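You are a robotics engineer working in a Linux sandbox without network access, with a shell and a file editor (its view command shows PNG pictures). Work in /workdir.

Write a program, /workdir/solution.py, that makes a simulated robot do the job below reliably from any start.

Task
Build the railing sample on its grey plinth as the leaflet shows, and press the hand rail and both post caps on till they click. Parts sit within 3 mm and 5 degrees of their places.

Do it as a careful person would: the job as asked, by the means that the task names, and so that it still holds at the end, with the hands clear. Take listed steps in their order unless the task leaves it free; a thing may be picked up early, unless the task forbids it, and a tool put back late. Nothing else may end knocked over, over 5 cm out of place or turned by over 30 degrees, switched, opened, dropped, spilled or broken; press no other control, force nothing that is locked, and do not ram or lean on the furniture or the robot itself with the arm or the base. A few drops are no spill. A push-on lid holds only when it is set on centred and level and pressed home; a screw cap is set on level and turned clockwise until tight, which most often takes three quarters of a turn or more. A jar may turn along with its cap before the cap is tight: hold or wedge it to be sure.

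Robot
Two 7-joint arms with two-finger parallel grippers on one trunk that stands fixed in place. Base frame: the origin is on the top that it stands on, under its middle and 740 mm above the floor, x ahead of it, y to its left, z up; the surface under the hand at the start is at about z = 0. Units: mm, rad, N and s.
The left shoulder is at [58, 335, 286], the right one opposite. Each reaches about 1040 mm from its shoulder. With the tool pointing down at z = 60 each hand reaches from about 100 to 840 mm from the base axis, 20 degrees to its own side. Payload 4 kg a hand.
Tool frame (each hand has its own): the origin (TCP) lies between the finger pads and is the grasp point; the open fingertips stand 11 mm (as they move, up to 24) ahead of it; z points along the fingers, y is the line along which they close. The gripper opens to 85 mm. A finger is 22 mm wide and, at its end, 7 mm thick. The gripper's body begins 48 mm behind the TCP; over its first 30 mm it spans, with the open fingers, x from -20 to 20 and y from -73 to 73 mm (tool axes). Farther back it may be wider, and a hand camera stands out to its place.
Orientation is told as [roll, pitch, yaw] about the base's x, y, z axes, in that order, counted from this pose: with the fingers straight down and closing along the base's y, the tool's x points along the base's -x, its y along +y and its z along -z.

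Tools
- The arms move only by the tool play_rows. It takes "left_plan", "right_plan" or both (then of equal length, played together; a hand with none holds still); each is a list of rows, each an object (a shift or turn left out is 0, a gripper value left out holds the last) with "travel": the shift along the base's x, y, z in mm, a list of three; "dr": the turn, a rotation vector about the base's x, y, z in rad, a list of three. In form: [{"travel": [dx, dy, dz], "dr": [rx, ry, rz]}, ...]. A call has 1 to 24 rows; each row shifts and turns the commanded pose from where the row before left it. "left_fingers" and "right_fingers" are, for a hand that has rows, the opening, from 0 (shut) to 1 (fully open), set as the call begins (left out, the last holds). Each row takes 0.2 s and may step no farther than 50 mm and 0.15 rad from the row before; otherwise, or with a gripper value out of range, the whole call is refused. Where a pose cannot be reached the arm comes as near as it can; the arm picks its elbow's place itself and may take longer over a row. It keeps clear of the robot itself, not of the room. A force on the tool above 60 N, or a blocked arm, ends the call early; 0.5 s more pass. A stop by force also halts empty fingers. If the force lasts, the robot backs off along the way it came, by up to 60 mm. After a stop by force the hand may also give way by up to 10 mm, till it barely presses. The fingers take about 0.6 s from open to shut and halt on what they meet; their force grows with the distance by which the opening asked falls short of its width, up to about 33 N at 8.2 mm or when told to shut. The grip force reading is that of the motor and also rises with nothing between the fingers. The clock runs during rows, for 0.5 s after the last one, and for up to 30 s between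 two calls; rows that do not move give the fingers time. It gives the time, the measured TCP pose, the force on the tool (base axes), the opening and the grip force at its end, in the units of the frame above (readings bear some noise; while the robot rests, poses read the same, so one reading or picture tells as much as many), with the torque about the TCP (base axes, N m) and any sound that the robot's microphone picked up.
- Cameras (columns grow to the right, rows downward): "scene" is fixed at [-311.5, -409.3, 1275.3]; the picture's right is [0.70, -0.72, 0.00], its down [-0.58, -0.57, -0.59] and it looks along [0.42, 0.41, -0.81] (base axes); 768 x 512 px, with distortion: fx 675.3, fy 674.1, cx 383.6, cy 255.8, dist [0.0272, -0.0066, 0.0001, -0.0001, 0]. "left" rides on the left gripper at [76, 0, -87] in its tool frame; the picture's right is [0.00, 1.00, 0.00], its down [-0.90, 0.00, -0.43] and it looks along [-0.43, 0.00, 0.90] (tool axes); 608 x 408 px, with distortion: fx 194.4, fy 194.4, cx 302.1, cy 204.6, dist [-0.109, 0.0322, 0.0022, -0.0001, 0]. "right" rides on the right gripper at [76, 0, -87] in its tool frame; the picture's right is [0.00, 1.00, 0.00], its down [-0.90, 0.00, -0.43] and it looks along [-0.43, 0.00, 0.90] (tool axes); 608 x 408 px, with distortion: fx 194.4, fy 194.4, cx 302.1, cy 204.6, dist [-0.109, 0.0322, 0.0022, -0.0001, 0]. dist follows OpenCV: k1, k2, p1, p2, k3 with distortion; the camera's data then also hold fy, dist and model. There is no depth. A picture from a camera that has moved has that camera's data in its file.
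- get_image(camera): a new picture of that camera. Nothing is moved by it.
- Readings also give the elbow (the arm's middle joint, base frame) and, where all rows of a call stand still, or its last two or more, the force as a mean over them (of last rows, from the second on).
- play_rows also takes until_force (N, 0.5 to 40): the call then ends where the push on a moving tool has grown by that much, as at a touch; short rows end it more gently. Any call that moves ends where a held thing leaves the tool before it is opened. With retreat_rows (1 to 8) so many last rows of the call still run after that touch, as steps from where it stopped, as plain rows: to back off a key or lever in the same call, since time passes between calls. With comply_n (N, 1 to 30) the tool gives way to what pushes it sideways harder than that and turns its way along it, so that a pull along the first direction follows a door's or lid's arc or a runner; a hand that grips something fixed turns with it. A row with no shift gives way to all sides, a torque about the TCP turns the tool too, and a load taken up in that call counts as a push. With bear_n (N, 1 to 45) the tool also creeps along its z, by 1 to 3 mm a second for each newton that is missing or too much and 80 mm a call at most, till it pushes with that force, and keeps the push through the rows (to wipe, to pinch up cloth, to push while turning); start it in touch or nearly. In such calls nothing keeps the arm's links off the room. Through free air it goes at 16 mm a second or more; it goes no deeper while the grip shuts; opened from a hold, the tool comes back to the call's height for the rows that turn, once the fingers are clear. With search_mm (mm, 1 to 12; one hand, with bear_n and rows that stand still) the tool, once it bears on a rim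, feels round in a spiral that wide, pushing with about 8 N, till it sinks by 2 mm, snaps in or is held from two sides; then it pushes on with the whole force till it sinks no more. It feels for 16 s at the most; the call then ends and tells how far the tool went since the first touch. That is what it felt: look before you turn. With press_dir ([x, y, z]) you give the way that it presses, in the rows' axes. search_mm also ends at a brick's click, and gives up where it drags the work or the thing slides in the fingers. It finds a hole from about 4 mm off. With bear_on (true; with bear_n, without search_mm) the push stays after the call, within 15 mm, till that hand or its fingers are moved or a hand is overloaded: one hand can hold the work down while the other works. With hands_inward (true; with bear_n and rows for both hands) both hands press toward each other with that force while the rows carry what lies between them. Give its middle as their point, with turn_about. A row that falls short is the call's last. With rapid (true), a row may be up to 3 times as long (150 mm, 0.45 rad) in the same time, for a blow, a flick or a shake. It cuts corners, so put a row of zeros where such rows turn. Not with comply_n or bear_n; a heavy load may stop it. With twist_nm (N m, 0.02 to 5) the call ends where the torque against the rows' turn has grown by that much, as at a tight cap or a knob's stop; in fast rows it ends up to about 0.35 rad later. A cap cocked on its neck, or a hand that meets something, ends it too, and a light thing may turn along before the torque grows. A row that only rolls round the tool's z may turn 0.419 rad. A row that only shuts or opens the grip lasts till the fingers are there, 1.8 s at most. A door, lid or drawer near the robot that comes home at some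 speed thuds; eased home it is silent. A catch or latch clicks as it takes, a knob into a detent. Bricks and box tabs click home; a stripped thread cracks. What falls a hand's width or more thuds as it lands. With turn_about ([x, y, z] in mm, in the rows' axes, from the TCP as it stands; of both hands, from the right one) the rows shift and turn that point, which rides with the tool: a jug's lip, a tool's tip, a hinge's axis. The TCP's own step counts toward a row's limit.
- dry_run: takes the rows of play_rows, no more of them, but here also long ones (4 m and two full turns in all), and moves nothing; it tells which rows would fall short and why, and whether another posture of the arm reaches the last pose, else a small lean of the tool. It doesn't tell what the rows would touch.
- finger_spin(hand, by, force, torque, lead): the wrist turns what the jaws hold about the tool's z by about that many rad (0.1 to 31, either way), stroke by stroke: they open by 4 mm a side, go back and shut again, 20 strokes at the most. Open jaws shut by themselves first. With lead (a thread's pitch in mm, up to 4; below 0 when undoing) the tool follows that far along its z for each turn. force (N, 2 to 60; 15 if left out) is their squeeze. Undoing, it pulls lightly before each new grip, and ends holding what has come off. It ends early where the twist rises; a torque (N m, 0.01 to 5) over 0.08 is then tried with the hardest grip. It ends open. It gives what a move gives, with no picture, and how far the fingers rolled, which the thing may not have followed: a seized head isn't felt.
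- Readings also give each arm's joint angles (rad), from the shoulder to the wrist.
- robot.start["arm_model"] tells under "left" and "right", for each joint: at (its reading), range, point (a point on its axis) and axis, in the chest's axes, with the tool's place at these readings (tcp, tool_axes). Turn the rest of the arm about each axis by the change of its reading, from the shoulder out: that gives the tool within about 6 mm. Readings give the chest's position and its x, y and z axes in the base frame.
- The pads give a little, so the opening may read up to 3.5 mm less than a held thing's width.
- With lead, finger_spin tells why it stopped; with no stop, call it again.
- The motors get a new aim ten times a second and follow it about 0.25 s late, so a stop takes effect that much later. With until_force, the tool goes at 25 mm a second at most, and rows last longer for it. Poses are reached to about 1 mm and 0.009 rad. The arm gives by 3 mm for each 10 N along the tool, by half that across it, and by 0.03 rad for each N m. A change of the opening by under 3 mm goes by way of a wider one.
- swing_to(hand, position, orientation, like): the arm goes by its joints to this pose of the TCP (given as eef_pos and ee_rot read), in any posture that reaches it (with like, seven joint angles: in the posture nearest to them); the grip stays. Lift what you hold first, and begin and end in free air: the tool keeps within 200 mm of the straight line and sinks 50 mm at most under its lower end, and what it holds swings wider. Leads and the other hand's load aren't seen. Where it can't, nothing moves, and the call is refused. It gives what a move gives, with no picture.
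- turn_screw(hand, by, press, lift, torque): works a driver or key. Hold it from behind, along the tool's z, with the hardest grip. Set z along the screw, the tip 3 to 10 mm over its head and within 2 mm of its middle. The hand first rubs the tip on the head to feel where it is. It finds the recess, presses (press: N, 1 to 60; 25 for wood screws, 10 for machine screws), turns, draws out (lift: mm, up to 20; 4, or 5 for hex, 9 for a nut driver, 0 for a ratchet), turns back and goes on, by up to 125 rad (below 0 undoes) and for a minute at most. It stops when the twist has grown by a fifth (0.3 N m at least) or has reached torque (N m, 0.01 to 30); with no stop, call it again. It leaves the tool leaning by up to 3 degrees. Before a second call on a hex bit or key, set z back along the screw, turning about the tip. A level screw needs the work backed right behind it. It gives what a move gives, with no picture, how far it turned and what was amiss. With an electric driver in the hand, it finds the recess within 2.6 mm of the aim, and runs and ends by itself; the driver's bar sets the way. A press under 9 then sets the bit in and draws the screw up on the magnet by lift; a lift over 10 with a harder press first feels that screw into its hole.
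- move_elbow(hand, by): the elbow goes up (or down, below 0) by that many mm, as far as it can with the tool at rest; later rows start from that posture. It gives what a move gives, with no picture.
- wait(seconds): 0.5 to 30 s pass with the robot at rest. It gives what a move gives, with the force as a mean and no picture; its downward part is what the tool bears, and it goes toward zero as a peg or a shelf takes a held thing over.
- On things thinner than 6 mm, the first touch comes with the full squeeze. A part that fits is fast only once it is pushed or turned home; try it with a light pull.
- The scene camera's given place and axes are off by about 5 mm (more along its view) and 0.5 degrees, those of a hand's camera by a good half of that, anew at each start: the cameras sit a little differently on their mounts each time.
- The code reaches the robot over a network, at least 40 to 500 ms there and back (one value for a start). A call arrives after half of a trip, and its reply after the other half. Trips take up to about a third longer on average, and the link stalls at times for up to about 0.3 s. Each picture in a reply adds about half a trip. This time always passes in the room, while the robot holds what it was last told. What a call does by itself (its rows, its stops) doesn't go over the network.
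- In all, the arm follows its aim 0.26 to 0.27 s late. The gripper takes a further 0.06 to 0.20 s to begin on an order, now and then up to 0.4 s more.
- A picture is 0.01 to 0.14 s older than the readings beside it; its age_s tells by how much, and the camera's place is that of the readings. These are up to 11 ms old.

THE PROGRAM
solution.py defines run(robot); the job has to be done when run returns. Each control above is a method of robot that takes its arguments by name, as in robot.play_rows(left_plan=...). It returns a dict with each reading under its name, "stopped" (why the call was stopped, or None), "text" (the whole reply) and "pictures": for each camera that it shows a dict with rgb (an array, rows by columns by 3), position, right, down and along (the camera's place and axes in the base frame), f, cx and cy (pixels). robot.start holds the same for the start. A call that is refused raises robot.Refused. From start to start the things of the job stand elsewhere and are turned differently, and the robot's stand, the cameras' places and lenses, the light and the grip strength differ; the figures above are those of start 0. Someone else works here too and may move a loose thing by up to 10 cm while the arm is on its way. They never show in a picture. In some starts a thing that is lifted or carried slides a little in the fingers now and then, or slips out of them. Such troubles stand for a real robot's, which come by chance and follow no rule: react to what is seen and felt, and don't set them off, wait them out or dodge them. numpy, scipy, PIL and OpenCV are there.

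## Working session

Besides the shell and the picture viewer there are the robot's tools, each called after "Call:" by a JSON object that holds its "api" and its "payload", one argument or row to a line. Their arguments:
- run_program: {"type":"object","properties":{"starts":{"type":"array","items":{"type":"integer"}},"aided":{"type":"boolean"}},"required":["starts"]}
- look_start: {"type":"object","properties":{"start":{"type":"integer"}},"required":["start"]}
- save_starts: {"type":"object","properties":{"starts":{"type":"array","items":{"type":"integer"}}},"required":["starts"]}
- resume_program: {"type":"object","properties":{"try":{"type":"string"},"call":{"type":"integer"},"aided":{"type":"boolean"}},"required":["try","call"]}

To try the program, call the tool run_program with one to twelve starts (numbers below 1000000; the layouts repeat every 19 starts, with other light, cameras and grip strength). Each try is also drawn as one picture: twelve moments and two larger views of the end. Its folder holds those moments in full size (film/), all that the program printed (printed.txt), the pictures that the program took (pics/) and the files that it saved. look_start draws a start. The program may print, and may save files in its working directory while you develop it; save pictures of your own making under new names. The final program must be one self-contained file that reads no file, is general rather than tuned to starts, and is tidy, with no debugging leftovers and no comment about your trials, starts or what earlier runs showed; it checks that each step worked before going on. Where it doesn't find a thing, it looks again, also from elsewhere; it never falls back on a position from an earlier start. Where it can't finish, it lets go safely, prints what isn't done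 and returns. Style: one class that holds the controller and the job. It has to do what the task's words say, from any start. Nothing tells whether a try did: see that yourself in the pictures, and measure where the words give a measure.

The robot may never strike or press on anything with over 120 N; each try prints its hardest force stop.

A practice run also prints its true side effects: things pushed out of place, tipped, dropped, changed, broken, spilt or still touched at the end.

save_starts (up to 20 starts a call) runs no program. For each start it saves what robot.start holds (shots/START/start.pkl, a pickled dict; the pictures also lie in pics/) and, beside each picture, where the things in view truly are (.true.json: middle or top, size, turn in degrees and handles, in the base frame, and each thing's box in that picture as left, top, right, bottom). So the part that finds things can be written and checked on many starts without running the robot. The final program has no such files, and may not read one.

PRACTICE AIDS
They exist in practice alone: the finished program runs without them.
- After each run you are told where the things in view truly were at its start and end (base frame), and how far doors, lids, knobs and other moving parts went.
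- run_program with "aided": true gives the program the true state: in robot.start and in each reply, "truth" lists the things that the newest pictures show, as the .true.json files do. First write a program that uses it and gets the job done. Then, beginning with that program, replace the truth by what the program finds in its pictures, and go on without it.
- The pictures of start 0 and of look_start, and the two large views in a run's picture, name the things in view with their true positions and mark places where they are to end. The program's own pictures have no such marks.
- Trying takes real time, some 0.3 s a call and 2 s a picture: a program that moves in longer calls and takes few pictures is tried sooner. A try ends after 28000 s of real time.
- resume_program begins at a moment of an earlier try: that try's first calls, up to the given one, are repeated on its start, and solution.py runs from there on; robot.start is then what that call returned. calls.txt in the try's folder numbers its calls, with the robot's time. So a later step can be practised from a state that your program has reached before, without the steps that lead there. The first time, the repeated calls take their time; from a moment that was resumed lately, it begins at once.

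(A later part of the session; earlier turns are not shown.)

View /workdir/chk_last.png

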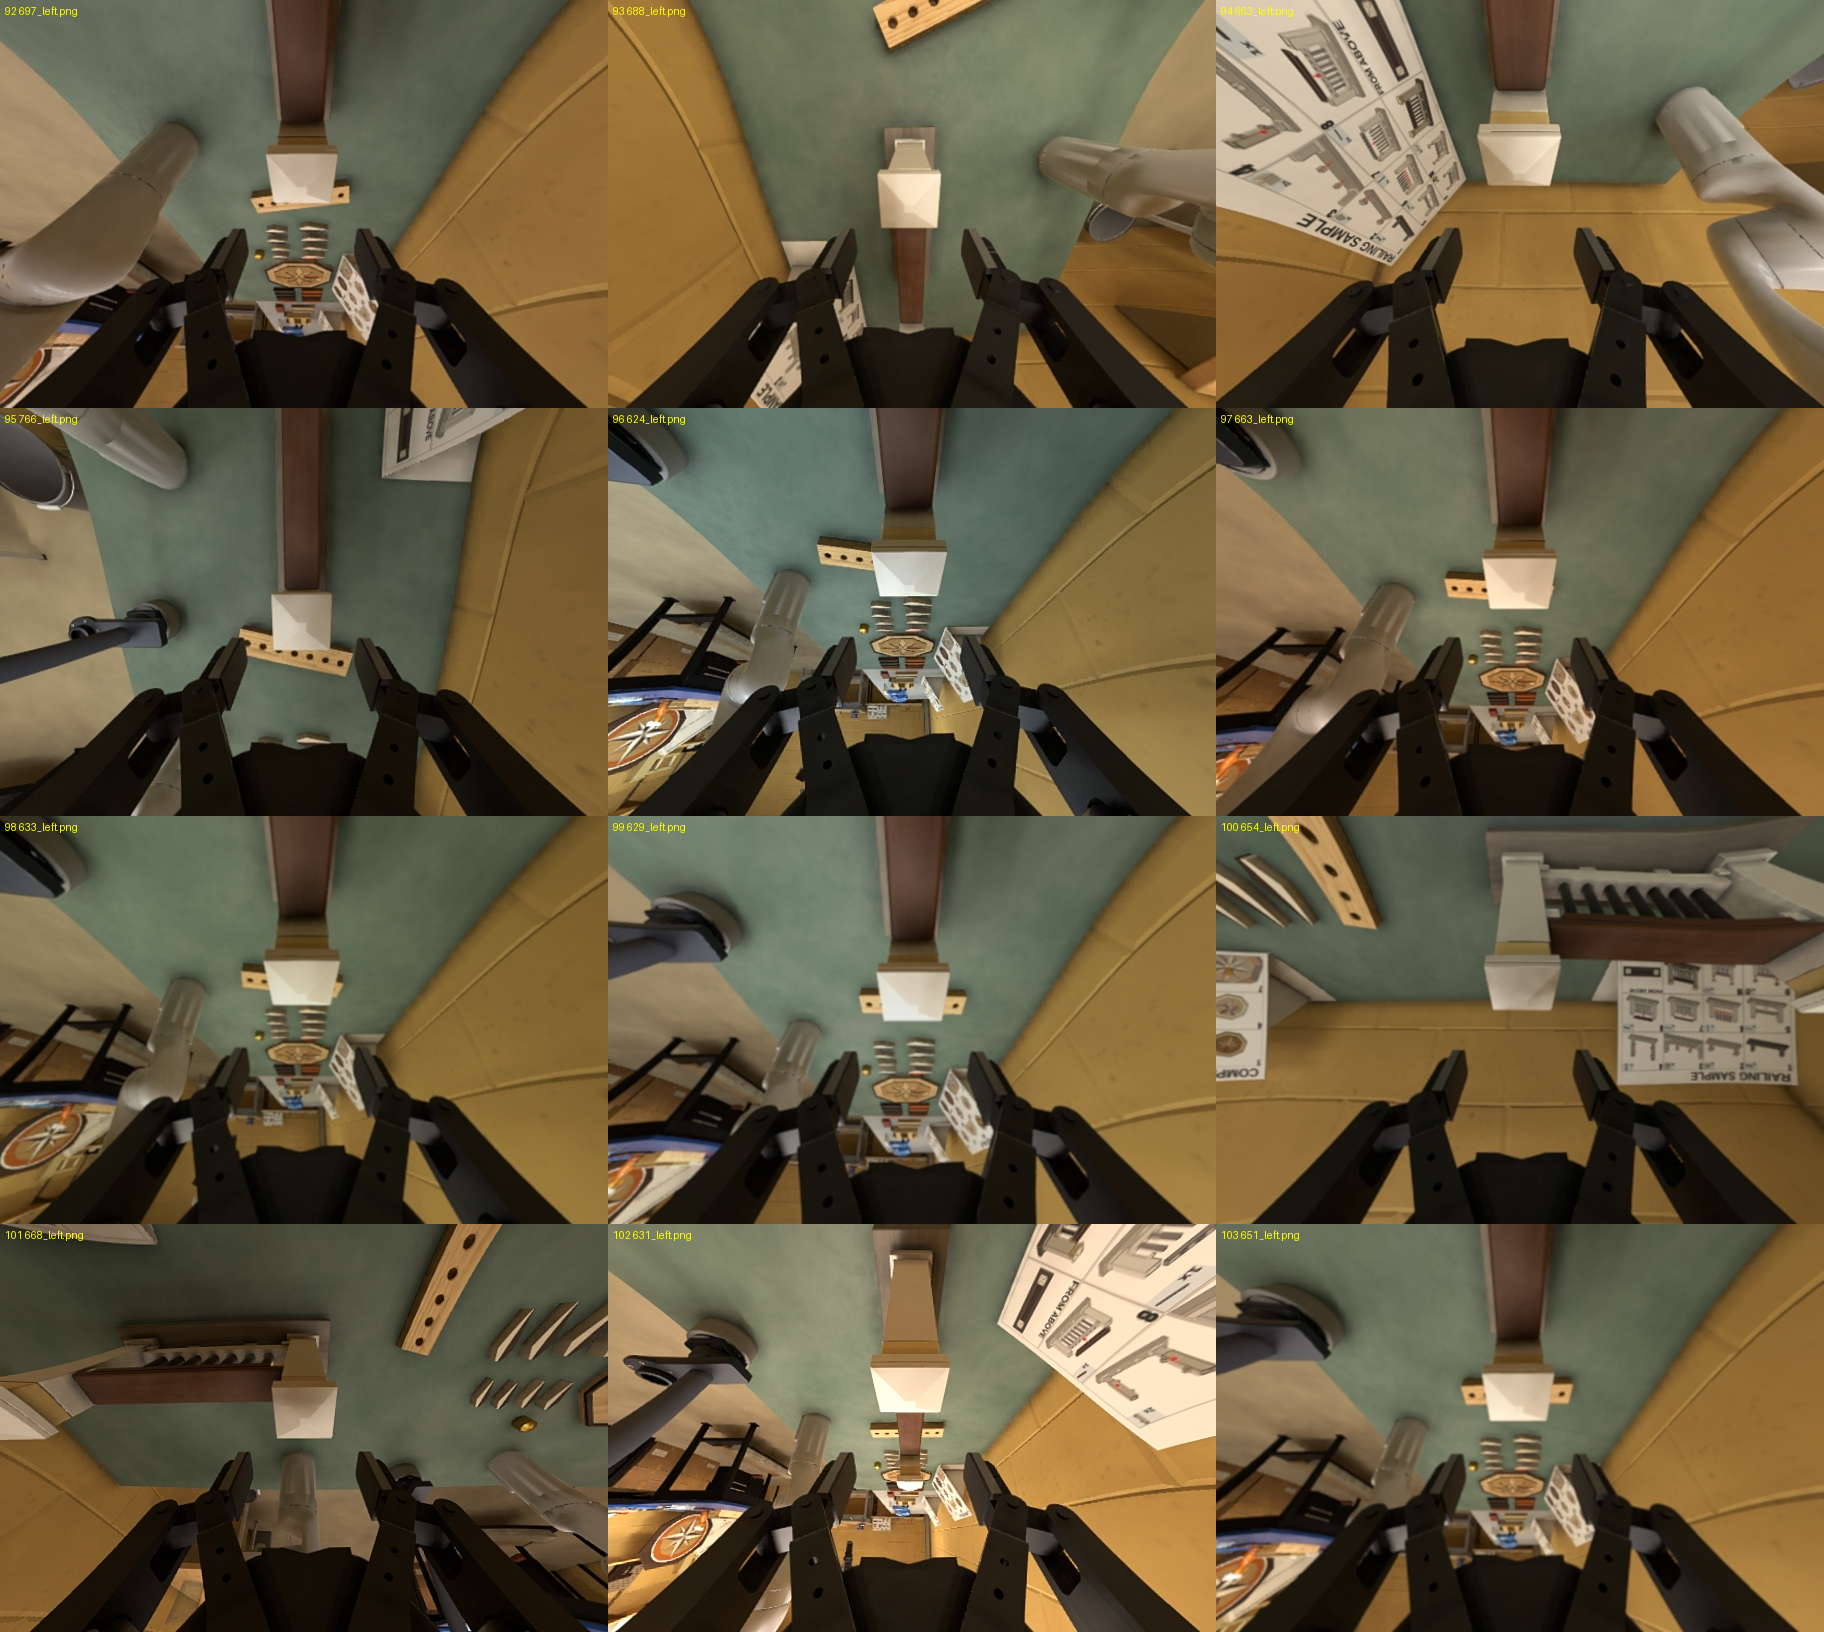

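View /workdir/chk_end.png

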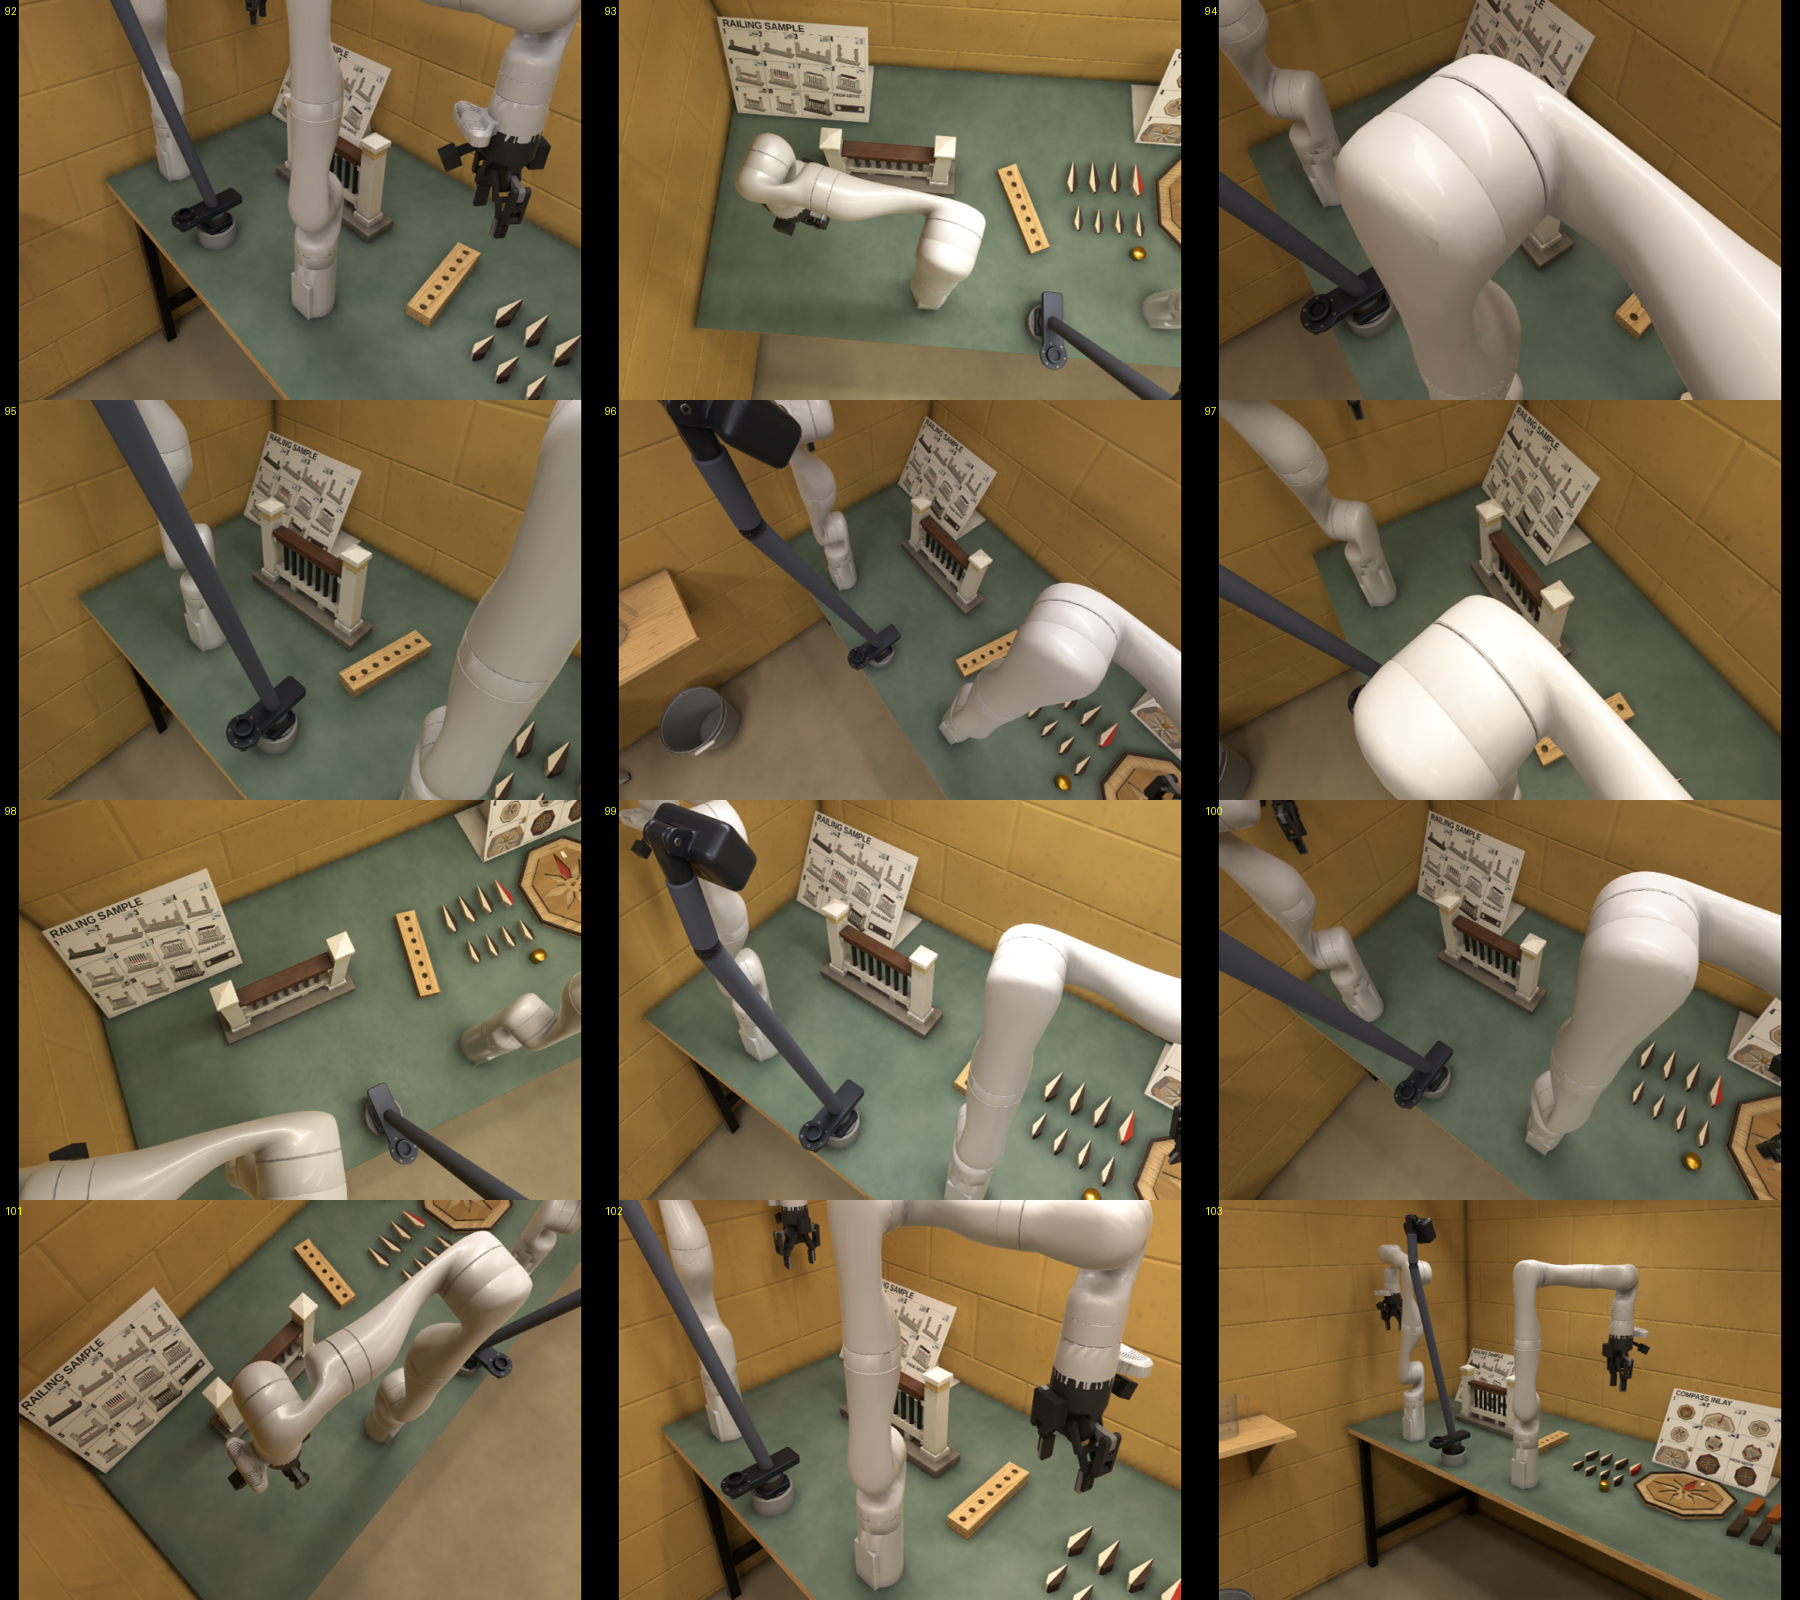

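```bash
cd /workdir && cat src/a_head.py src/b_shapes.py
```

```text
"""Build the railing sample on its plinth, in the order of the leaflet.

Every part is described by a small edge model.  The hand cameras find the parts by fitting these
models to their pictures; the arms then set them on with guarded, force-checked moves.
Lengths are in mm, angles in rad, forces in N, and poses are 4 x 4 matrices in the base frame.
"""
import collections
import contextlib
import functools
import heapq
import itertools
import math
from types import SimpleNamespace

import cv2
import numpy as np
from scipy import ndimage
from scipy.spatial.transform import Rotation

UP = np.array([0.0, 0.0, 1.0])
DOWN_AXES = np.diag([-1.0, 1.0, -1.0])
CORNERS = np.array(list(itertools.product((-1, 1), repeat=3)))
NO_BOXES = np.zeros((0, 15))
HANDS = ("left", "right")
OPEN = 85.0
CELL = 2.5  # the grid on which the table is searched
MARGIN = 15.0  # the gap that a moving hand keeps to everything else
CEILING = 400.0  # the height at which a hand is clear of all that is on the table

# The kit's measures: heights over the table for the plinth, over its own foot for a sleeve.
PLINTH_TOP, POST_FOOT, PIN_TOP, STUB_TOP = 28.0, 32.0, 38.0, 125.5
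LOWER_SHELF, UPPER_SHELF, SLEEVE_TOP, RACK_FLOOR = 20.0, 136.0, 190.0, 8.0
POST_X, PIN_X, HOLE_PITCH, RACK_PITCH = 150.0, 55.0, 30.8, 36.0

# How far a pose may be off in a fit: three deviations of shift and three of turn.
ON_TABLE = np.array([20, 20, 0.01, 1e-4, 1e-4, 0.3])
LEANING = np.array([20, 20, 10, 0.2, 0.2, 0.3])
IN_RACK = np.array([4, 4, 0.01, 1e-4, 1e-4, 1e-4])
IN_SEAT = np.array([3, 3, 3, 0.03, 0.03, 0.05])
LENGTHWISE = np.array([20, 0.01, 0.01, 1e-4, 1e-4, 1e-4])
CROSSWISE = np.array([0.4, 20, 0.01, 1e-4, 1e-4, 0.3])


class Trouble(Exception):
    """A step did not go as it should."""


# ---------------------------------------------------------------------------- poses

def unit(v):
    return v / (np.linalg.norm(v, axis=-1, keepdims=True) + 1e-12)


def turn(rotvec):
    return cv2.Rodrigues(np.asarray(rotvec, float))[0]


def turn_between(a, b):
    """The rotation vector, in the outer frame, that turns pose a to pose b."""
    return Rotation.from_matrix(b[:3, :3] @ a[:3, :3].T).as_rotvec()


def pose(place=(0, 0, 0), axes=None, yaw=0.0):
    out = np.eye(4)
    out[:3, :3] = turn(UP * yaw) if axes is None else axes
    out[:3, 3] = place
    return out


def inverse(p):
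    return np.linalg.inv(p)


def apply(p, points):
    return np.asarray(points, float) @ p[:3, :3].T + p[:3, 3]


def nudged(p, shift=(0, 0, 0), rotvec=(0, 0, 0)):
    """The pose shifted, and turned about its own origin, along the outer frame's axes."""
    return pose(p[:3, 3] + shift, turn(rotvec) @ p[:3, :3])


def raised(p, by):
    return nudged(p, UP * by)


def distance(a, b):
    return math.dist(a[:3, 3], b[:3, 3])


def yaw_of(p):
    return math.atan2(p[1, 0], p[0, 0])


def wrap(angle, period=2 * math.pi):
    return (angle + period / 2) % period - period / 2


QUARTER_TURNS = [pose(yaw=quarter * math.pi / 2) for quarter in range(4)]


# ---------------------------------------------------------------------------- models of the parts

def loft(levels, at=(0, 0), sides=4, hole=False, rings=None, upright=True):
    """Edges of an upright solid, or hole, given by its levels (z, half length, half width).

    An edge is (start, end, normal of one face, normal of the other, whether the surface is smooth there).
    """
    angles = (np.arange(sides) + 0.5) * 2 * math.pi / sides
    corners = np.c_[np.cos(angles), np.sin(angles)] * (math.sqrt(2) if sides == 4 else 1)
    loops = [np.c_[corners * (hx, hy) + at, np.full(sides, z)] for z, hx, hy in levels]
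    walls = [unit(np.cross(np.roll(a, -1, 0) - a, b - a)) * (-1 if hole else 1) for a, b in zip(loops, loops[1:])]
    faces = [np.tile(-UP, (sides, 1))] + walls + [np.tile(UP, (sides, 1))]
    edges = [(loops[k][i], loops[k][(i + 1) % sides], faces[k][i], faces[k + 1][i], False)
             for k in (range(len(loops)) if rings is None else rings) for i in range(sides)]
    if upright and not hole:
        edges += [(loops[k][i], loops[k + 1][i], wall[i - 1], wall[i], sides > 4)
                  for k, wall in enumerate(walls) for i in range(sides)]
    return edges


def slab(z0, z1, hx, hy=None, at=(0, 0)):
    """A box as a row of middle, half sizes and axes."""
    return [at[0], at[1], (z0 + z1) / 2, hx, hx if hy is None else hy, (z1 - z0) / 2, 1, 0, 0, 0, 1, 0, 0, 0, 1]


def placed(boxes, at):
    boxes = np.asarray(boxes, float)
    return np.c_[apply(at, boxes[:, :3]), boxes[:, 3:6], (at[:3, :3] @ boxes[:, 6:].reshape(-1, 3, 3)).reshape(-1, 9)]


def grown(boxes, by):
    return boxes + np.r_[0, 0, 0, by, by, by, np.zeros(9)]


def block(z0, z1, hx, hy=None, **more):
    hy = hx if hy is None else hy
    return loft([(z0, hx, hy), (z1, hx, hy)], **more)


def bore(z0, z1, radius, x=0.0, rings=(1,)):
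    return block(z0, z1, radius, at=(x, 0), sides=12, hole=True, rings=rings)


def tube_walls(height, outer, inner):
    mid, half = (outer + inner) / 2, (outer - inner) / 2
    return [slab(0, height, *sizes, at=at) for s in (-1, 1)
            for sizes, at in (((half, outer), (s * mid, 0)), ((outer, half), (0, s * mid)))]


def make_shape(edges, boxes, spacing, turns):
    """Points along the edges, the boxes that fill the part, and how many turns about z leave it alike."""
    points, tangents, normals, smooth, lengths = [], [], [], [], []
    for a, b, n1, n2, is_smooth in edges:
        length = np.linalg.norm(b - a)
        count = max(1, round(length / spacing))
        trim = min(1.0, length / 4)
        for s in trim + (np.arange(count) + 0.5) / count * (length - 2 * trim):
            points.append(a + (b - a) * s / length)
            tangents.append((b - a) / length)
            normals.append((n1, n2))
            smooth.append(is_smooth)
            lengths.append(length / count)
    boxes = np.array(boxes, float)
    inner = np.vstack([box[:3] + CORNERS / 2 * box[3:6] @ box[6:].reshape(3, 3).T for box in boxes])
    return SimpleNamespace(points=np.array(points), tangents=np.array(tangents), normals=np.array(normals),
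                           smooth=np.array(smooth), lengths=np.array(lengths), boxes=boxes, inner=inner, turns=turns)


def plinth_shape():
    edges, boxes = block(0, PLINTH_TOP, 199.4, 49.4), [slab(0, PLINTH_TOP, 199.4, 49.4)]
    for side in (-1, 1):
        post, pin = (side * POST_X, 0), (side * PIN_X, 0)
        edges += loft([(POST_FOOT, 17.3, 17.3), (119.4, 17.3, 17.3), (STUB_TOP, 13.6, 13.6)], at=post)
        edges += block(PLINTH_TOP, POST_FOOT, 20.8, at=post, upright=False)
        edges += loft([(PLINTH_TOP, 3.5, 3.5), (PIN_TOP - 2, 3.5, 3.5), (PIN_TOP, 1.9, 1.9)], at=pin, sides=12)
        boxes += [slab(PLINTH_TOP, 119.4, 17.3, at=post), slab(119.4, STUB_TOP, 13.6, at=post),
                  slab(PLINTH_TOP, PIN_TOP, 2.4, at=pin)]
    return make_shape(edges, boxes, 6, 2)


def sleeve_shape():
    edges = block(0, SLEEVE_TOP, 21.9) + block(0, SLEEVE_TOP, 18.15, hole=True, rings=(1,))
    boxes = tube_walls(SLEEVE_TOP, 21.9, 18.15)
    for shelf in (LOWER_SHELF, UPPER_SHELF):
        edges += block(shelf - 4, shelf + 12, 7, 18, at=(29, 0), rings=(0,))
        boxes += [slab(shelf - 4, shelf, 7, 18, at=(29, 0))]
        boxes += [slab(shelf, shelf + 12, 7, 1.2, at=(29, side * 16.8)) for side in (-1, 1)]
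    return make_shape(edges, boxes, 5, 1)


def rail_shape(height):
    holes = [edge for k in range(-3, 4) for edge in bore(0, height, 7.7, k * HOLE_PITCH)]
    return make_shape(block(0, height, 127, 14) + holes, [slab(0, height, 127, 14)], 6, 2)


def part_shapes():
    card = pose((0, 0, 135), turn((0, -math.pi / 3, 0)))
    card_edges = [(apply(card, a), apply(card, b), card[:3, :3] @ n1, card[:3, :3] @ n2, False)
                  for a, b, n1, n2, _ in block(-2, 0, 150, 210, rings=(1,), upright=False)]
    return {
        "plinth": plinth_shape(),
        "leaflet": make_shape(card_edges, placed([slab(-160, 0, 150, 210)], card), 12, 1),
        "rack": make_shape(block(0, 30, 128.2, 25.6), [slab(0, 30, 128.2, 25.6)], 6, 2),
        "sleeve": sleeve_shape(),
        "bottom rail": rail_shape(27),
        "top rail": rail_shape(18),
        "hand rail": make_shape(block(14, 21.2, 126, 21) + block(0, 14, 112, 17.5, rings=(0,)),
                                [slab(14, 21.2, 126, 21), slab(0, 14, 112, 17.5)], 6, 2),
        "light": make_shape(block(0, 12, 17.2, rings=(0,)) + block(12, 34, 21.8) + block(34, 41, 12.3),
                            [slab(0, 12, 17.2), slab(12, 34, 21.8), slab(34, 41, 12.3)], 4, 4),
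        "cap": make_shape(loft([(0, 26.9, 26.9), (13.5, 26.9, 26.9), (25.5, 4.2, 4.2)]),
                          [slab(0, 13.5, 26.9), slab(13.5, 19.5, 15), slab(19.5, 25.5, 4.2)], 4, 4),
        "skirt": make_shape(block(0, 18, 27.9) + block(0, 18, 22.9, hole=True), tube_walls(18, 27.9, 22.9), 4, 4),
        "block": make_shape(block(0, 24, 11) + bore(0, 24, 4.3, rings=(0, 1)), [slab(0, 24, 11)], 3, 4),
        "baluster": make_shape(loft([(0, 4.8, 4.8), (3, 6.9, 6.9), (123, 6.9, 6.9), (126, 4.8, 4.8)], sides=16),
                               [slab(0, 124, 6.4, 2.6), slab(0, 124, 2.6, 6.4), slab(0, 126, 4.8)], 6, 12),
    }


SHAPES = part_shapes()


def finger_reach(opening):
    """How far the fingertips stand ahead of the TCP."""
    return math.sqrt(57.5 ** 2 - (opening / 2 - 5.5) ** 2) - 33


def finger_boxes(opening):
    """The fingers and their links in the tool's frame."""
    tip, gap = finger_reach(opening), opening / 2
    boxes = [slab(-95, -46, 20, 62 + 11 * opening / 85)]
    for back, front, thick, wide in ((14, 0, 8, 11), (28, 14, 11, 11), (38, 28, 17, 13), (tip + 46, 38, 31, 19)):
        boxes += [slab(tip - back, tip - front, wide, thick / 2, at=(0, s * (gap + thick / 2))) for s in (-1, 1)]
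    return np.array(boxes)


# How many there are of each, and its colour in a picture in which the table reads 100, 100, 100.
KIT = {"plinth": (1, (133, 112, 117)), "leaflet": (1, (195, 166, 176)), "hand rail": (1, (83, 52, 43)),
       "bottom rail": (1, (164, 140, 147)), "top rail": (1, (101, 88, 93)), "rack": (1, (140, 101, 77)),
       "sleeve": (2, (150, 126, 126)), "light": (2, (123, 100, 89)), "skirt": (2, (172, 150, 160)),
       "cap": (2, (228, 195, 206)), "block": (2, (196, 170, 182)), "baluster": (7, (45, 38, 38))}


def new_thing(kind, at, doubt=ON_TABLE):
    return SimpleNamespace(kind=kind, shape=SHAPES[kind], pose=at, doubt=doubt, doubt_axes=np.eye(3), built=False)


def changed(thing, **changes):
    return SimpleNamespace(**{**vars(thing), **changes})


def boxes_of(things):
    return np.vstack([NO_BOXES] + [placed(thing.shape.boxes, thing.pose) for thing in things])


def joined(things):
    """One thing made of all these, in the frame of the first."""
    frames = [inverse(things[0].pose) @ thing.pose for thing in things]
    parts = [(apply(frame, shape.points), shape.tangents @ frame[:3, :3].T, shape.normals @ frame[:3, :3].T,
              shape.smooth, shape.lengths, placed(shape.boxes, frame), apply(frame, shape.inner))
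             for frame, shape in zip(frames, (thing.shape for thing in things))]
    names = ("points", "tangents", "normals", "smooth", "lengths", "boxes", "inner")
    return changed(things[0], shape=SimpleNamespace(**dict(zip(names, map(np.concatenate, zip(*parts))))))


def corners_of(boxes):
    return boxes[:, None, :3] + CORNERS * boxes[:, None, 3:6] @ boxes[:, 6:].reshape(-1, 3, 3).transpose(0, 2, 1)


def heights_of(boxes):
    """The lowest and the highest point of the boxes."""
    heights = corners_of(boxes)[..., 2]
    return heights.min(), heights.max()


def height_of(kind):
    return heights_of(SHAPES[kind].boxes)[1]


def flip(kind):
    """The change of a part's frame that swaps its top and its bottom."""
    return pose(UP * height_of(kind), DOWN_AXES)


@functools.cache
def symmetries(kind):
    """The changes of a part's frame that leave the part as it is."""
    shape = SHAPES[kind]
    turns = [pose(yaw=k * 2 * math.pi / shape.turns) for k in range(shape.turns)]
    return turns + [flip(kind) @ each for each in turns if kind in ("skirt", "block", "baluster")]


def resting(kind, axes):
    """The part turned like this, with its lowest point on the table and its middle over the origin."""
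    points = SHAPES[kind].points @ axes.T
    return pose(np.r_[-(points.min(0) + points.max(0))[:2] / 2, -points[:, 2].min()], axes)


@functools.cache
def fallen_poses(kind):
    """The other ways than upright in which a part can rest on a flat top."""
    quarter = math.pi / 2
    tilts = {"sleeve": [(quarter, 0), (-quarter, 0), (0, quarter), (0, -quarter)], "baluster": [(0, quarter)],
             "block": [(0, quarter)], "skirt": [(0, quarter)], "light": [(0, quarter), (0, math.pi)],
             "cap": [(0, quarter), (0, math.pi - 0.49), (0, math.pi)], "bottom rail": [(quarter, 0)],
             "top rail": [(quarter, 0)], "hand rail": [(math.pi, 0)]}
    return [resting(kind, turn((*tilt, 0))) for tilt in tilts.get(kind, [])]


@functools.cache
def leaning_poses(kind):
    """The ways in which a part can lean on something, in steps that move its ends by about a finger's width."""
    step = min(0.35, 32 / np.ptp(SHAPES[kind].points, axis=0).max())
    last = {"sleeve": 2.2, "light": math.pi, "cap": math.pi}.get(kind, 0.7 if "rail" in kind else math.pi / 2)
    axes = [(0, 1, 0), (0, -1, 0), (1, 0, 0), (-1, 0, 0)][:4 if kind == "sleeve" else kind in HOLDS]
    return [resting(kind, turn(np.multiply(axis, tilt))) for axis in axes for tilt in np.arange(step, last, step)]


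# How each part is held: the width between the fingers, and how low on the part the fingertips may reach.
HOLDS = {"skirt": (56, 4), "block": (22, 8), "sleeve": (44, 156), "bottom rail": (28, 6), "baluster": (14, 93),
         "top rail": (28, 3), "hand rail": (42, 5), "light": (44, 16), "cap": (54, 2.5)}

# The leaflet's steps: the part, what it is set on, its seats there (x, z, yaw), and the heights over
# a seat at which it has to find its way into, onto or between something.
STEPS = [("skirt", "plinth", [(-POST_X, PLINTH_TOP, 0), (POST_X, PLINTH_TOP, 0)], (98, 4)),
         ("block", "plinth", [(-PIN_X, PLINTH_TOP, 0), (PIN_X, PLINTH_TOP, 0)], (10,)),
         ("sleeve", "plinth", [(-POST_X, POST_FOOT, 0), (POST_X, POST_FOOT, math.pi)], (94, 14)),
         ("bottom rail", "plinth", [(0, POST_FOOT + LOWER_SHELF, 0)], (12,)),
         ("baluster", "bottom rail", [(k * HOLE_PITCH, 5, 0) for k in range(-3, 4)], (22,)),
         ("top rail", "plinth", [(0, POST_FOOT + UPPER_SHELF, 0)], (54, 15)),
         ("hand rail", "top rail", [(0, 8, 0)], (32, 10)),
         ("light", "sleeve", [(0, SLEEVE_TOP - 12, 0)], (12,)),
         ("cap", "light", [(0, 34, 0)], (7,))]
SNAPPING, DRILLED = ("hand rail", "cap"), ("bottom rail", "top rail")


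def grasp_pose(kind, pitch, offset):
    """The tool's pose in the part's frame, pitched about the line on which the fingers close."""
    width, lowest = HOLDS[kind]
    axes = turn((0, pitch, 0)) @ DOWN_AXES
    tip = np.array([offset + 6 * axes[0, 2], 0, lowest + 11 * abs(math.sin(pitch))])
    return pose(tip - finger_reach(width - 2) * axes[:, 2], axes)


@functools.cache
def grasps_of(kind, upright):
    """The ways to hold a part, as (cost, grasp); a positive pitch raises the camera's side."""
    styles = [(pitch, 0) for pitch in (0, 0.2, 0.4, 0.6, 0.8)]
    if kind == "skirt":
        styles += [(0.5, 16), (0.6, 12), (0.7, 7)]
    if "rail" in kind:
        styles += [(pitch, offset) for pitch in (0, 0.3) for offset in (-50, -25, 25, 50)]
    elif not upright:
        styles = [(pitch, max(0, 6 * math.sin(pitch) + 11 * abs(math.cos(pitch)) + 2.6 - HOLDS[kind][0] / 2))
                  for pitch in np.arange(0.4, 2.8, 0.195)]
    styles = {(pitch * (6 - side) + abs(offset) / 20, side * pitch, side * offset)
              for pitch, offset in styles for side in (1, -1)}
    grasps = [(cost, change @ grasp_pose(kind, pitch, offset))
              for cost, pitch, offset in sorted(styles) for change in QUARTER_TURNS[::2 if "rail" in kind else 1]]
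    if kind in DRILLED and not upright:  # on its side, it is held by its upper third
        side = inverse(fallen_poses(kind)[0])
        grasps += [(cost, side @ raised(grasp, 18 - HOLDS[kind][1])) for cost, grasp in grasps]
    return grasps


def grip_width(kind, grasp):
    return height_of(kind) if abs(grasp[2, 1]) > 0.9 else HOLDS[kind][0]


def on_its_side(thing):
    return thing.kind in DRILLED and abs(thing.pose[2, 1]) > 0.9


def headroom(kind):
    """The gap under a carried part: more than it can slide in the fingers."""
    return max(22, height_of(kind) - HOLDS[kind][1] + 3)


def final_seat(kind, host, offset, entries):
    """A part's place, with its ways in as (height, yaw): the bottom rail turns in under the upper brackets."""
    ways = [[(entries[0] + headroom(kind), 0)]]
    if kind == "bottom rail":
        ways = [[(195, yaw), (24, yaw), (24, 0)] for yaw in (0.4, -0.4)]
    return SimpleNamespace(host=host, offset=offset, pose=host.pose @ offset, entries=entries, ways=ways)


def spare_seat(kind, at):
    """A place on the table for the time being."""
    return SimpleNamespace(host=None, pose=at, ways=[[(headroom(kind), 0)]])


def middle_of(thing):
    return apply(thing.pose, UP * heights_of(thing.shape.boxes)[1] / 2)


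def over_seat(seat, height, yaw=0.0):
    return nudged(seat.pose, UP * height, UP * yaw)


def poses_between(poses, step):
    """Poses along the straight lines that join these."""
    out = [poses[0]]
    for a, b in zip(poses, poses[1:]):
        shift, spin = b[:3, 3] - a[:3, 3], turn_between(a, b)
        count = int(max(np.linalg.norm(shift), 150 * np.linalg.norm(spin)) / step) + 1
        out += [nudged(a, shift * k / count, spin * k / count) for k in range(1, count + 1)]
    return out
```

```bash
cd /workdir && cat src/g_seeing.py
```

```text
    # ------------------------------------------------------------------------ looking

    def view_of(self, name, picture):
        """A picture with its colours scaled so that the table reads 100 in each, and all about its camera."""
        image = picture["rgb"] * (100 / self.white[name])
        table = image[::2, ::2][is_table(image[::2, ::2])]
        if len(table) > 1500:
            image *= 100 / np.median(table, axis=0)
        robot = [MAST] + [self.robot_boxes(hand) for hand in HANDS if hand != name]
        if name in HANDS:
            robot += [self.base[name], arm_boxes(self.shoulder[name], self.angles(name))[:1],
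                      placed(finger_boxes(self.state[name + "_width"]), self.tool(name))]
        return SimpleNamespace(hand=name, camera=camera_pose(picture) @ self.mounts.get(name, np.eye(4)),
                               image=image.astype(np.float32), own_boxes=np.vstack(robot), dist=picture["dist"],
                               focal=np.array([picture["f"], picture["fy"]]),
                               centre=np.array([picture["cx"], picture["cy"]]))

    def snap(self, camera):
        return self.view_of(camera, self.call("get_image", camera=camera)["pictures"][camera])

    def overlook(self, hand, spot, roll, height):
        """A free posture with the hand upright and its camera about over the spot."""
        shoulder, options = self.shoulder[hand], []
        for yaw, dx, dy in itertools.product(np.arange(12) * math.pi / 6, (0, -50, 50), (0, -50, 50, -100, 100)):
            tool = pose((spot[0] + dx, spot[1] + dy, height), turn(UP * yaw) @ DOWN_AXES)
            tool[:2, 3] -= (tool[:3, :3] @ self.camera_seat[:3, 3])[:2]
            angles = arm_angles(shoulder, tool)
            if angles is not None:
                options.append((math.hypot(dx, dy) + 50 * abs(angles[6] - roll), angles))
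        carried, obstacles = self.carried(hand), self.obstacles(hand)
        for _, angles in sorted(options, key=lambda option: option[0]):
            if self.gap(hand, [angles], carried, obstacles) > MARGIN:
                return angles
        return None

    def sweep(self, middle, columns, height):
        """Take pictures from above, along two lines across the table round y = middle."""
        left_end = min(middle + 480, self.far_y - 130)
        lines = np.arange(left_end, left_end - 1000, -230)
        views = []
        for hand in HANDS:
            mine = [y for y in lines if (y > -60) == (hand == "left")]
            if mine:
                self.park(other_hand(hand))
            mine = mine if hand == "right" else mine[::-1]
            for x, roll, ys in zip(columns, (1.3, -1.3), (mine, mine[::-1])):
                for y in ys:
                    angles = self.overlook(hand, (x, y), roll if hand == "left" else -roll, height)
                    if angles is not None and self.route(hand, angles):
                        self.travel(hand, angles)
                        views.append(self.snap(hand))
        return views

    def guesses(self, kind, rests, maps_at, area, free, count, doubt=ON_TABLE):
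        """Things of this kind at the places, and in those of the resting poses, that match the plan maps best."""
        ranked = []
        for rest in rests:
            upright, lying = abs(rest[2, 2]) > 0.999, abs(rest[2, 2]) < 0.001
            period = 2 * math.pi / (SHAPES[kind].turns if upright else 1)
            alike = 1 if kind != "sleeve" else 4 if upright else 2 if lying else 1
            yaws = (-0.5, 0.5) if kind == "leaflet" else (0, period / alike)
            ranked += [(score, [place @ pose(yaw=k * period / alike) @ rest for k in range(alike)])
                       for score, place in likely_places(kind, rest, maps_at, area, free, yaws, count)]
        ranked = sorted(ranked, key=lambda pair: -pair[0])[:count * min(len(rests), 3)]
        return [new_thing(kind, at, doubt) for _, poses in ranked for at in poses]

    def fallen_guesses(self, kind, maps_at, area, count):
        """Guesses at a part that may have come to rest anyhow: on the table, on the plinth, in a hole or a seat."""
        things, floors = [], [(0, np.ones(area[2:], bool))]
        floors += [(PLINTH_TOP, ~uncovered(area, grown(boxes_of([plinth]), 20))) for plinth in self.all_of("plinth")]
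        for level, free in floors if kind in HOLDS else floors[:1]:
            for rests, doubt in (([np.eye(4)] + fallen_poses(kind), ON_TABLE), (leaning_poses(kind), LEANING)):
                things += self.guesses(kind, [raised(rest, level) for rest in rests], maps_at, area, free, count, doubt)
        things += [new_thing(kind, hole) for hole in self.rack_holes() if kind == "baluster"]
        return things + [new_thing(kind, over_seat(seat, height), LEANING / 3)
                         for seat in self.open_seats(kind) for height in (0, *seat.entries)]

    def rack_holes(self):
        return [rack.pose @ pose((k * RACK_PITCH, 0, RACK_FLOOR)) for rack in self.all_of("rack") for k in range(-3, 4)]

    def weigh(self, thing, views, others):
        """Fit a thing to the views that are nearest to it, and tell how well they bear it out."""
        near = nearest_views(views, thing)
        refine([thing], near, others)
        if thing.kind in ("sleeve", "leaflet") and 0.2 < evidence(thing, near, others).merit < 0.7:
            refine([thing], near, others, reaches=(14, 14, 14, 10, 10, 8, 6, 4, 2.5, 2))
        return evidence(thing, near, others)

    def find(self, kinds, views, area, least=0.45, fallen=False):
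        """Search the area for the missing things of these kinds, and add those that the views bear out."""
        flat = [thing for thing in self.things if fallen and thing.kind not in ("leaflet", "sleeve", "baluster")]
        for view in views:
            view.open = unblocked(view, self.others(*flat), flat)
        maps_at = functools.cache(lambda z: plan_maps(views, area, z))
        for kind in [kind for kind in kinds if kind in self.missing()]:
            count, free = KIT[kind][0] - len(self.all_of(kind)) + 3, uncovered(area, grown(boxes_of(self.things), 6))
            things = (self.fallen_guesses(kind, maps_at, area, count) if fallen
                      else self.guesses(kind, [np.eye(4)], maps_at, area, free, count))
            merits = []
            for thing in things:
                proof = self.weigh(thing, views, self.things)
                merits.append(proof.merit * (proof.seen > 12) - self.misgivings(thing))
            for merit, thing in sorted(zip(merits, things), key=lambda pair: -pair[0]):
                if kind in self.missing() and merit > least and self.has_room(thing):
                    self.take_in(thing, views)

    def misgivings(self, thing):
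        """What speaks against a guess: that it leans, the more if on nothing, hides its holes, or proved wrong."""
        unpropped = thing.doubt is LEANING and clearance(boxes_of([thing]), self.standing(thing)) > 8
        mirages = sum(distance(thing.pose, at) < 8 for at in self.mirages)
        return 0.06 * (thing.doubt is not ON_TABLE or on_its_side(thing)) + 0.12 * unpropped + 0.1 * mirages

    def take_in(self, thing, views):
        """Add a thing to the list, in the best of the poses that look much like its own."""
        trials = [thing] + [changed(thing, pose=at) for at in sidesteps(thing)]
        thing = max(trials, key=lambda trial: self.weigh(trial, views, self.things).presence)
        thing.pose = placed_lengthwise(thing, nearest_views(views, thing), self.things, 4)
        if thing.kind == "sleeve" and thing.pose[2, 2] > 0.9:
            thing = max((changed(thing, pose=thing.pose @ change) for change in QUARTER_TURNS),
                        key=lambda trial: detail_votes(trial, views, self.things))
        self.things.append(thing)
        boxes = boxes_of([thing])
        self.clutter = self.clutter[[box[3] > 100 or clearance(box[None], boxes) > 5 for box in self.clutter]]

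    def has_room(self, thing):
        """Whether a thing can be where it seems to be, given all the others."""
        holders = ("rack", "bottom rail") if thing.kind == "baluster" and thing.pose[2, 2] > 0.99 else ()
        boxes = boxes_of([other for other in self.things if other.kind not in holders])
        return (clearance(boxes_of([thing]), np.vstack([boxes, MAST])) > (-20 if self.seat_of(thing) else -5)
                and apply(thing.pose, thing.shape.points)[:, 2].min() > -5
                and all(distance(thing.pose, twin.pose) > 12 for twin in self.all_of(thing.kind)))

    def calibrate(self, views):
        """Fit all that is known so far together with the cameras' seats on the hands."""
        if self.things:
            refine(self.things, views, reaches=(18, 18, 14, 14, 10, 10, 8, 6, 4, 3, 2), mounts=self.mounts)

    def missing(self):
        return [kind for kind, (count, _) in KIT.items() if len(self.all_of(kind)) < count]

    def all_found(self):
        return set(self.missing()) <= {"leaflet"}

    def survey(self):
        """Look the table over until every part is found, then map whatever else stands on it."""
        for hand in HANDS:
            self.slide(hand, raised(self.tool(hand), max(1, 360 - self.tool(hand)[2, 3])))
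        views, middle = [view for view in self.views if view.hand in HANDS], self.far_y - 500
        for columns, shift in (((200, 470), 0), ((120, 350), -115), ((280, 560), -230)):
            views += self.sweep(middle + shift, columns, 330)
            self.far_x, self.far_y, self.room = measure_room(views)
            area = search_area((-60, middle + shift - 700), (self.far_x, self.far_y))
            self.things = []
            self.find(["plinth", "leaflet"], views, area, least=0.3)
            for kinds in (["hand rail", "bottom rail", "top rail", "rack", "light", "skirt", "cap"], ["top rail"]):
                self.calibrate(views)
                self.find(kinds, views, area)
            self.find(["block"], views, area)
            self.find(["sleeve"], views, area)
            self.things += [new_thing("baluster", hole) for hole in self.rack_holes()]
            self.calibrate(views)
            if self.all_found():
                break
        if not self.all_of("plinth"):
            raise Trouble("the plinth is not to be found")
        for view in views:
            view.open = unblocked(view, self.things)
        known = np.vstack([boxes_of(self.things), *self.base.values(), MAST[:3], self.room[1:]])
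        self.clutter = np.vstack([clutter_boxes(views, area, uncovered(area, grown(known, 12))),
                                  slab(0, 290, 2000, 500, at=(0, area[1] - 500))])

    def lose(self, thing, since=None):
        """Strike a thing off the list, and note that it has to be looked for along its way."""
        self.things = self.others(thing)
        since = thing.pose if since is None else since
        self.doubtful += list(np.linspace(thing.pose[:2, 3], since[:2, 3], int(distance(thing.pose, since) / 60) + 1))

    def look_again(self):
        """Look the doubtful spots over, and then farther and farther round them, till all is accounted for."""
        spots, views = np.array(self.doubtful), []
        self.searches += 1
        grid = spots[0] + (np.mgrid[-8:8, -10:10].reshape(2, -1).T + (self.searches / 2) % 1) * 150
        grid = grid[(grid[:, 0] > -20) & (grid[:, 0] < self.far_x) & (grid[:, 1] < self.far_y - 40)]
        apart = np.linalg.norm(grid[:, None] - spots, axis=-1).min(1)
        for near, far, least in ((-1, 155, 0.67), (155, 280, 0.62), (280, 430, 0.57)):
            stations = list(grid[(apart > near) & (apart <= far)])
            for hand in (self.hand, other_hand(self.hand)):
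                views += self.visit(hand, stations)
            area = search_area(np.maximum(spots.min(0) - far - 50, (-60, -2000)),
                               np.minimum(spots.max(0) + far + 50, (self.far_x, self.far_y)))
            self.find_build(views)
            for thing in self.others(*self.built(), *self.all_of("leaflet")):
                if np.linalg.norm(spots - thing.pose[:2, 3], axis=1).min() < far + 50:
                    before, proof = thing.pose, self.weigh(thing, views, self.others(thing))
                    if proof.seen <= 12 or proof.presence < 0.5:
                        thing.pose = before
                    if proof.seen > 12 and proof.presence < 0.35:
                        self.things = self.others(thing)
            self.find([kind for kind in KIT if kind != "leaflet"], views, area,
                      max(0.45, least - 0.05 * self.searches), fallen=True)
            if self.all_found():
                self.doubtful, self.searches = [], 0
                return
        if self.searches < 3:
            raise Trouble("not to be found: " + ", ".join(self.missing()))

    def find_build(self, views):
        """Find the plinth again with all that is built on it, if the views show that it has moved."""
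        whole, others = joined(self.built()), self.others(*self.built())
        trials = [changed(whole)]
        proofs = [self.weigh(trials[0], views, others)]
        if proofs[0].seen < 40:
            return
        if proofs[0].support < 0.55:
            area = search_area(whole.pose[:2, 3] - 320, whole.pose[:2, 3] + 320)
            for view in views:
                view.open = unblocked(view, others)
            yaws, maps_at = yaw_of(whole.pose) + np.array([-0.8, 0.8]), lambda z: plan_maps(views, area, z)
            places = likely_places("plinth", np.eye(4), maps_at, area, 1, yaws, 4)
            trials += [changed(whole, pose=at) for _, at in places]
            proofs += [self.weigh(trial, views, others) for trial in trials[1:]]
        self.shift_build(trials[np.argmax([proof.support for proof in proofs])].pose)

    def visit(self, hand, stations):
        """Take pictures from over those of the stations that suit this hand, and strike them off."""
        side, views = 1 if hand == "left" else -1, []
        todo = [spot for spot in stations if side * spot[1] > -260 and math.dist(spot, self.shoulder[hand][:2]) < 760]
        while todo:
            spot = min(todo, key=lambda spot: math.dist(spot, self.tool(hand)[:2, 3]))
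            todo = [other for other in todo if other is not spot]
            self.park(other_hand(hand))
            angles = self.overlook(hand, spot, self.angles(hand)[6], 290)
            if angles is not None and self.route(hand, angles):
                self.travel(hand, angles)
                views.append(self.snap(hand))
                stations[:] = [other for other in stations if other is not spot]
        return views

    def past_load(self, view):
        """The view, with what the hand holds counted among the things that block it."""
        return changed(view, own_boxes=np.vstack([view.own_boxes, boxes_of([self.held] if self.held else [])]))

    def sight(self, thing, others, enough, view):
        """The view, or another that shows more of a thing if it shows too little; the hand steps aside for that."""
        hand, start = self.hand, self.aim[self.hand]
        carried, obstacles = self.carried(hand), self.obstacles(hand)
        views = [view]
        for step in ((0, 70, -20), (0, -70, -20), (-60, 0, -20), (60, 0, -20), (0, 0, -70)):
            if evidence(thing, views[-1:], others).seen > enough:
                break
            path = [raised(start, 20), nudged(start, np.r_[(start[:3, :3] @ step)[:2], -step[2]])]
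            chain = self.postures(hand, poses_between(path, 15))
            if chain and self.gap(hand, chain, carried, obstacles) > 8 and self.follow(hand, path):
                views.append(self.past_load(self.snap(hand)))
                self.follow(hand, [path[0], start])
        return max(views, key=lambda view: evidence(thing, [view], others).seen)

    def fit(self, thing, view, doubt, others, axes=np.eye(3), reaches=(6, 4, 2.5, 2), starts=None):
        """The pose of a thing in a fresh view, or None if the view does not show it about where it should be."""
        if starts is None:
            starts = [nudged(thing.pose, side * 4 * axes[:, k]) for k in range(3) if doubt[k] >= 4 for side in (-1, 1)]
        best, highest = None, 0.42
        for start in [thing.pose] + starts:
            trial = changed(thing, pose=start, doubt=np.array(doubt), doubt_axes=axes)
            refine([trial], [view], others, reaches)
            proof = evidence(trial, [view], others)
            merit = (proof.support + proof.presence) / 2 - 0.04 * (start is not thing.pose)
            if merit > highest and proof.seen > 4:
                best, highest = trial.pose, merit
        return best

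    def locate(self, thing, view):
        """The pose of a loose part in a close view, or None if the view does not show it as it should stand."""
        others, upright = self.others(thing), thing.pose[2, 2] > 0.9
        if is_long(thing):  # its ends may not show, so it keeps its place lengthwise unless they tell otherwise
            found = self.fit(thing, view, CROSSWISE, others, turn(UP * yaw_of(thing.pose)), starts=sidesteps(thing))
        else:
            found = self.fit(thing, view, IN_RACK if thing.kind == "baluster" and upright else ON_TABLE, others)
        if found is None:
            return None
        found = placed_lengthwise(changed(thing, pose=found), [view], others, 12)
        if upright and detail_votes(changed(thing, pose=found), [view], others) < -1.5:
            return found @ fallen_poses(thing.kind)[0] if thing.kind in DRILLED else None
        return found

    def built(self):
        """The plinth and all that is built on it."""
        return self.all_of("plinth") + [thing for thing in self.things if thing.built]

    def shift_build(self, plinth_pose):
        change = plinth_pose @ inverse(self.built()[0].pose)
        for thing in self.built():
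            thing.pose = change @ thing.pose

    def follow_build(self, view, thorough=False):
        """See where the plinth stands now: close to where it was, or else by a better look; tell if it took that."""
        whole, others, view = joined(self.built()), self.others(*self.built(), self.held), self.past_load(view)
        found = self.fit(whole, view, (1.5, 1.5, 0.3, 0.001, 0.001, 0.004), others, reaches=(4, 2.5, 2))
        thorough |= found is None or evidence(changed(whole, pose=found), [view], others).support < 0.6
        if thorough:
            found = self.fit(whole, self.sight(whole, others, 130, view), (4, 4, 0.3, 0.001, 0.001, 0.02), others)
        if found is None:
            self.doubtful.append(whole.pose[:2, 3])
            raise Trouble("the plinth is not where it was")
        self.shift_build(found)
        return thorough
```

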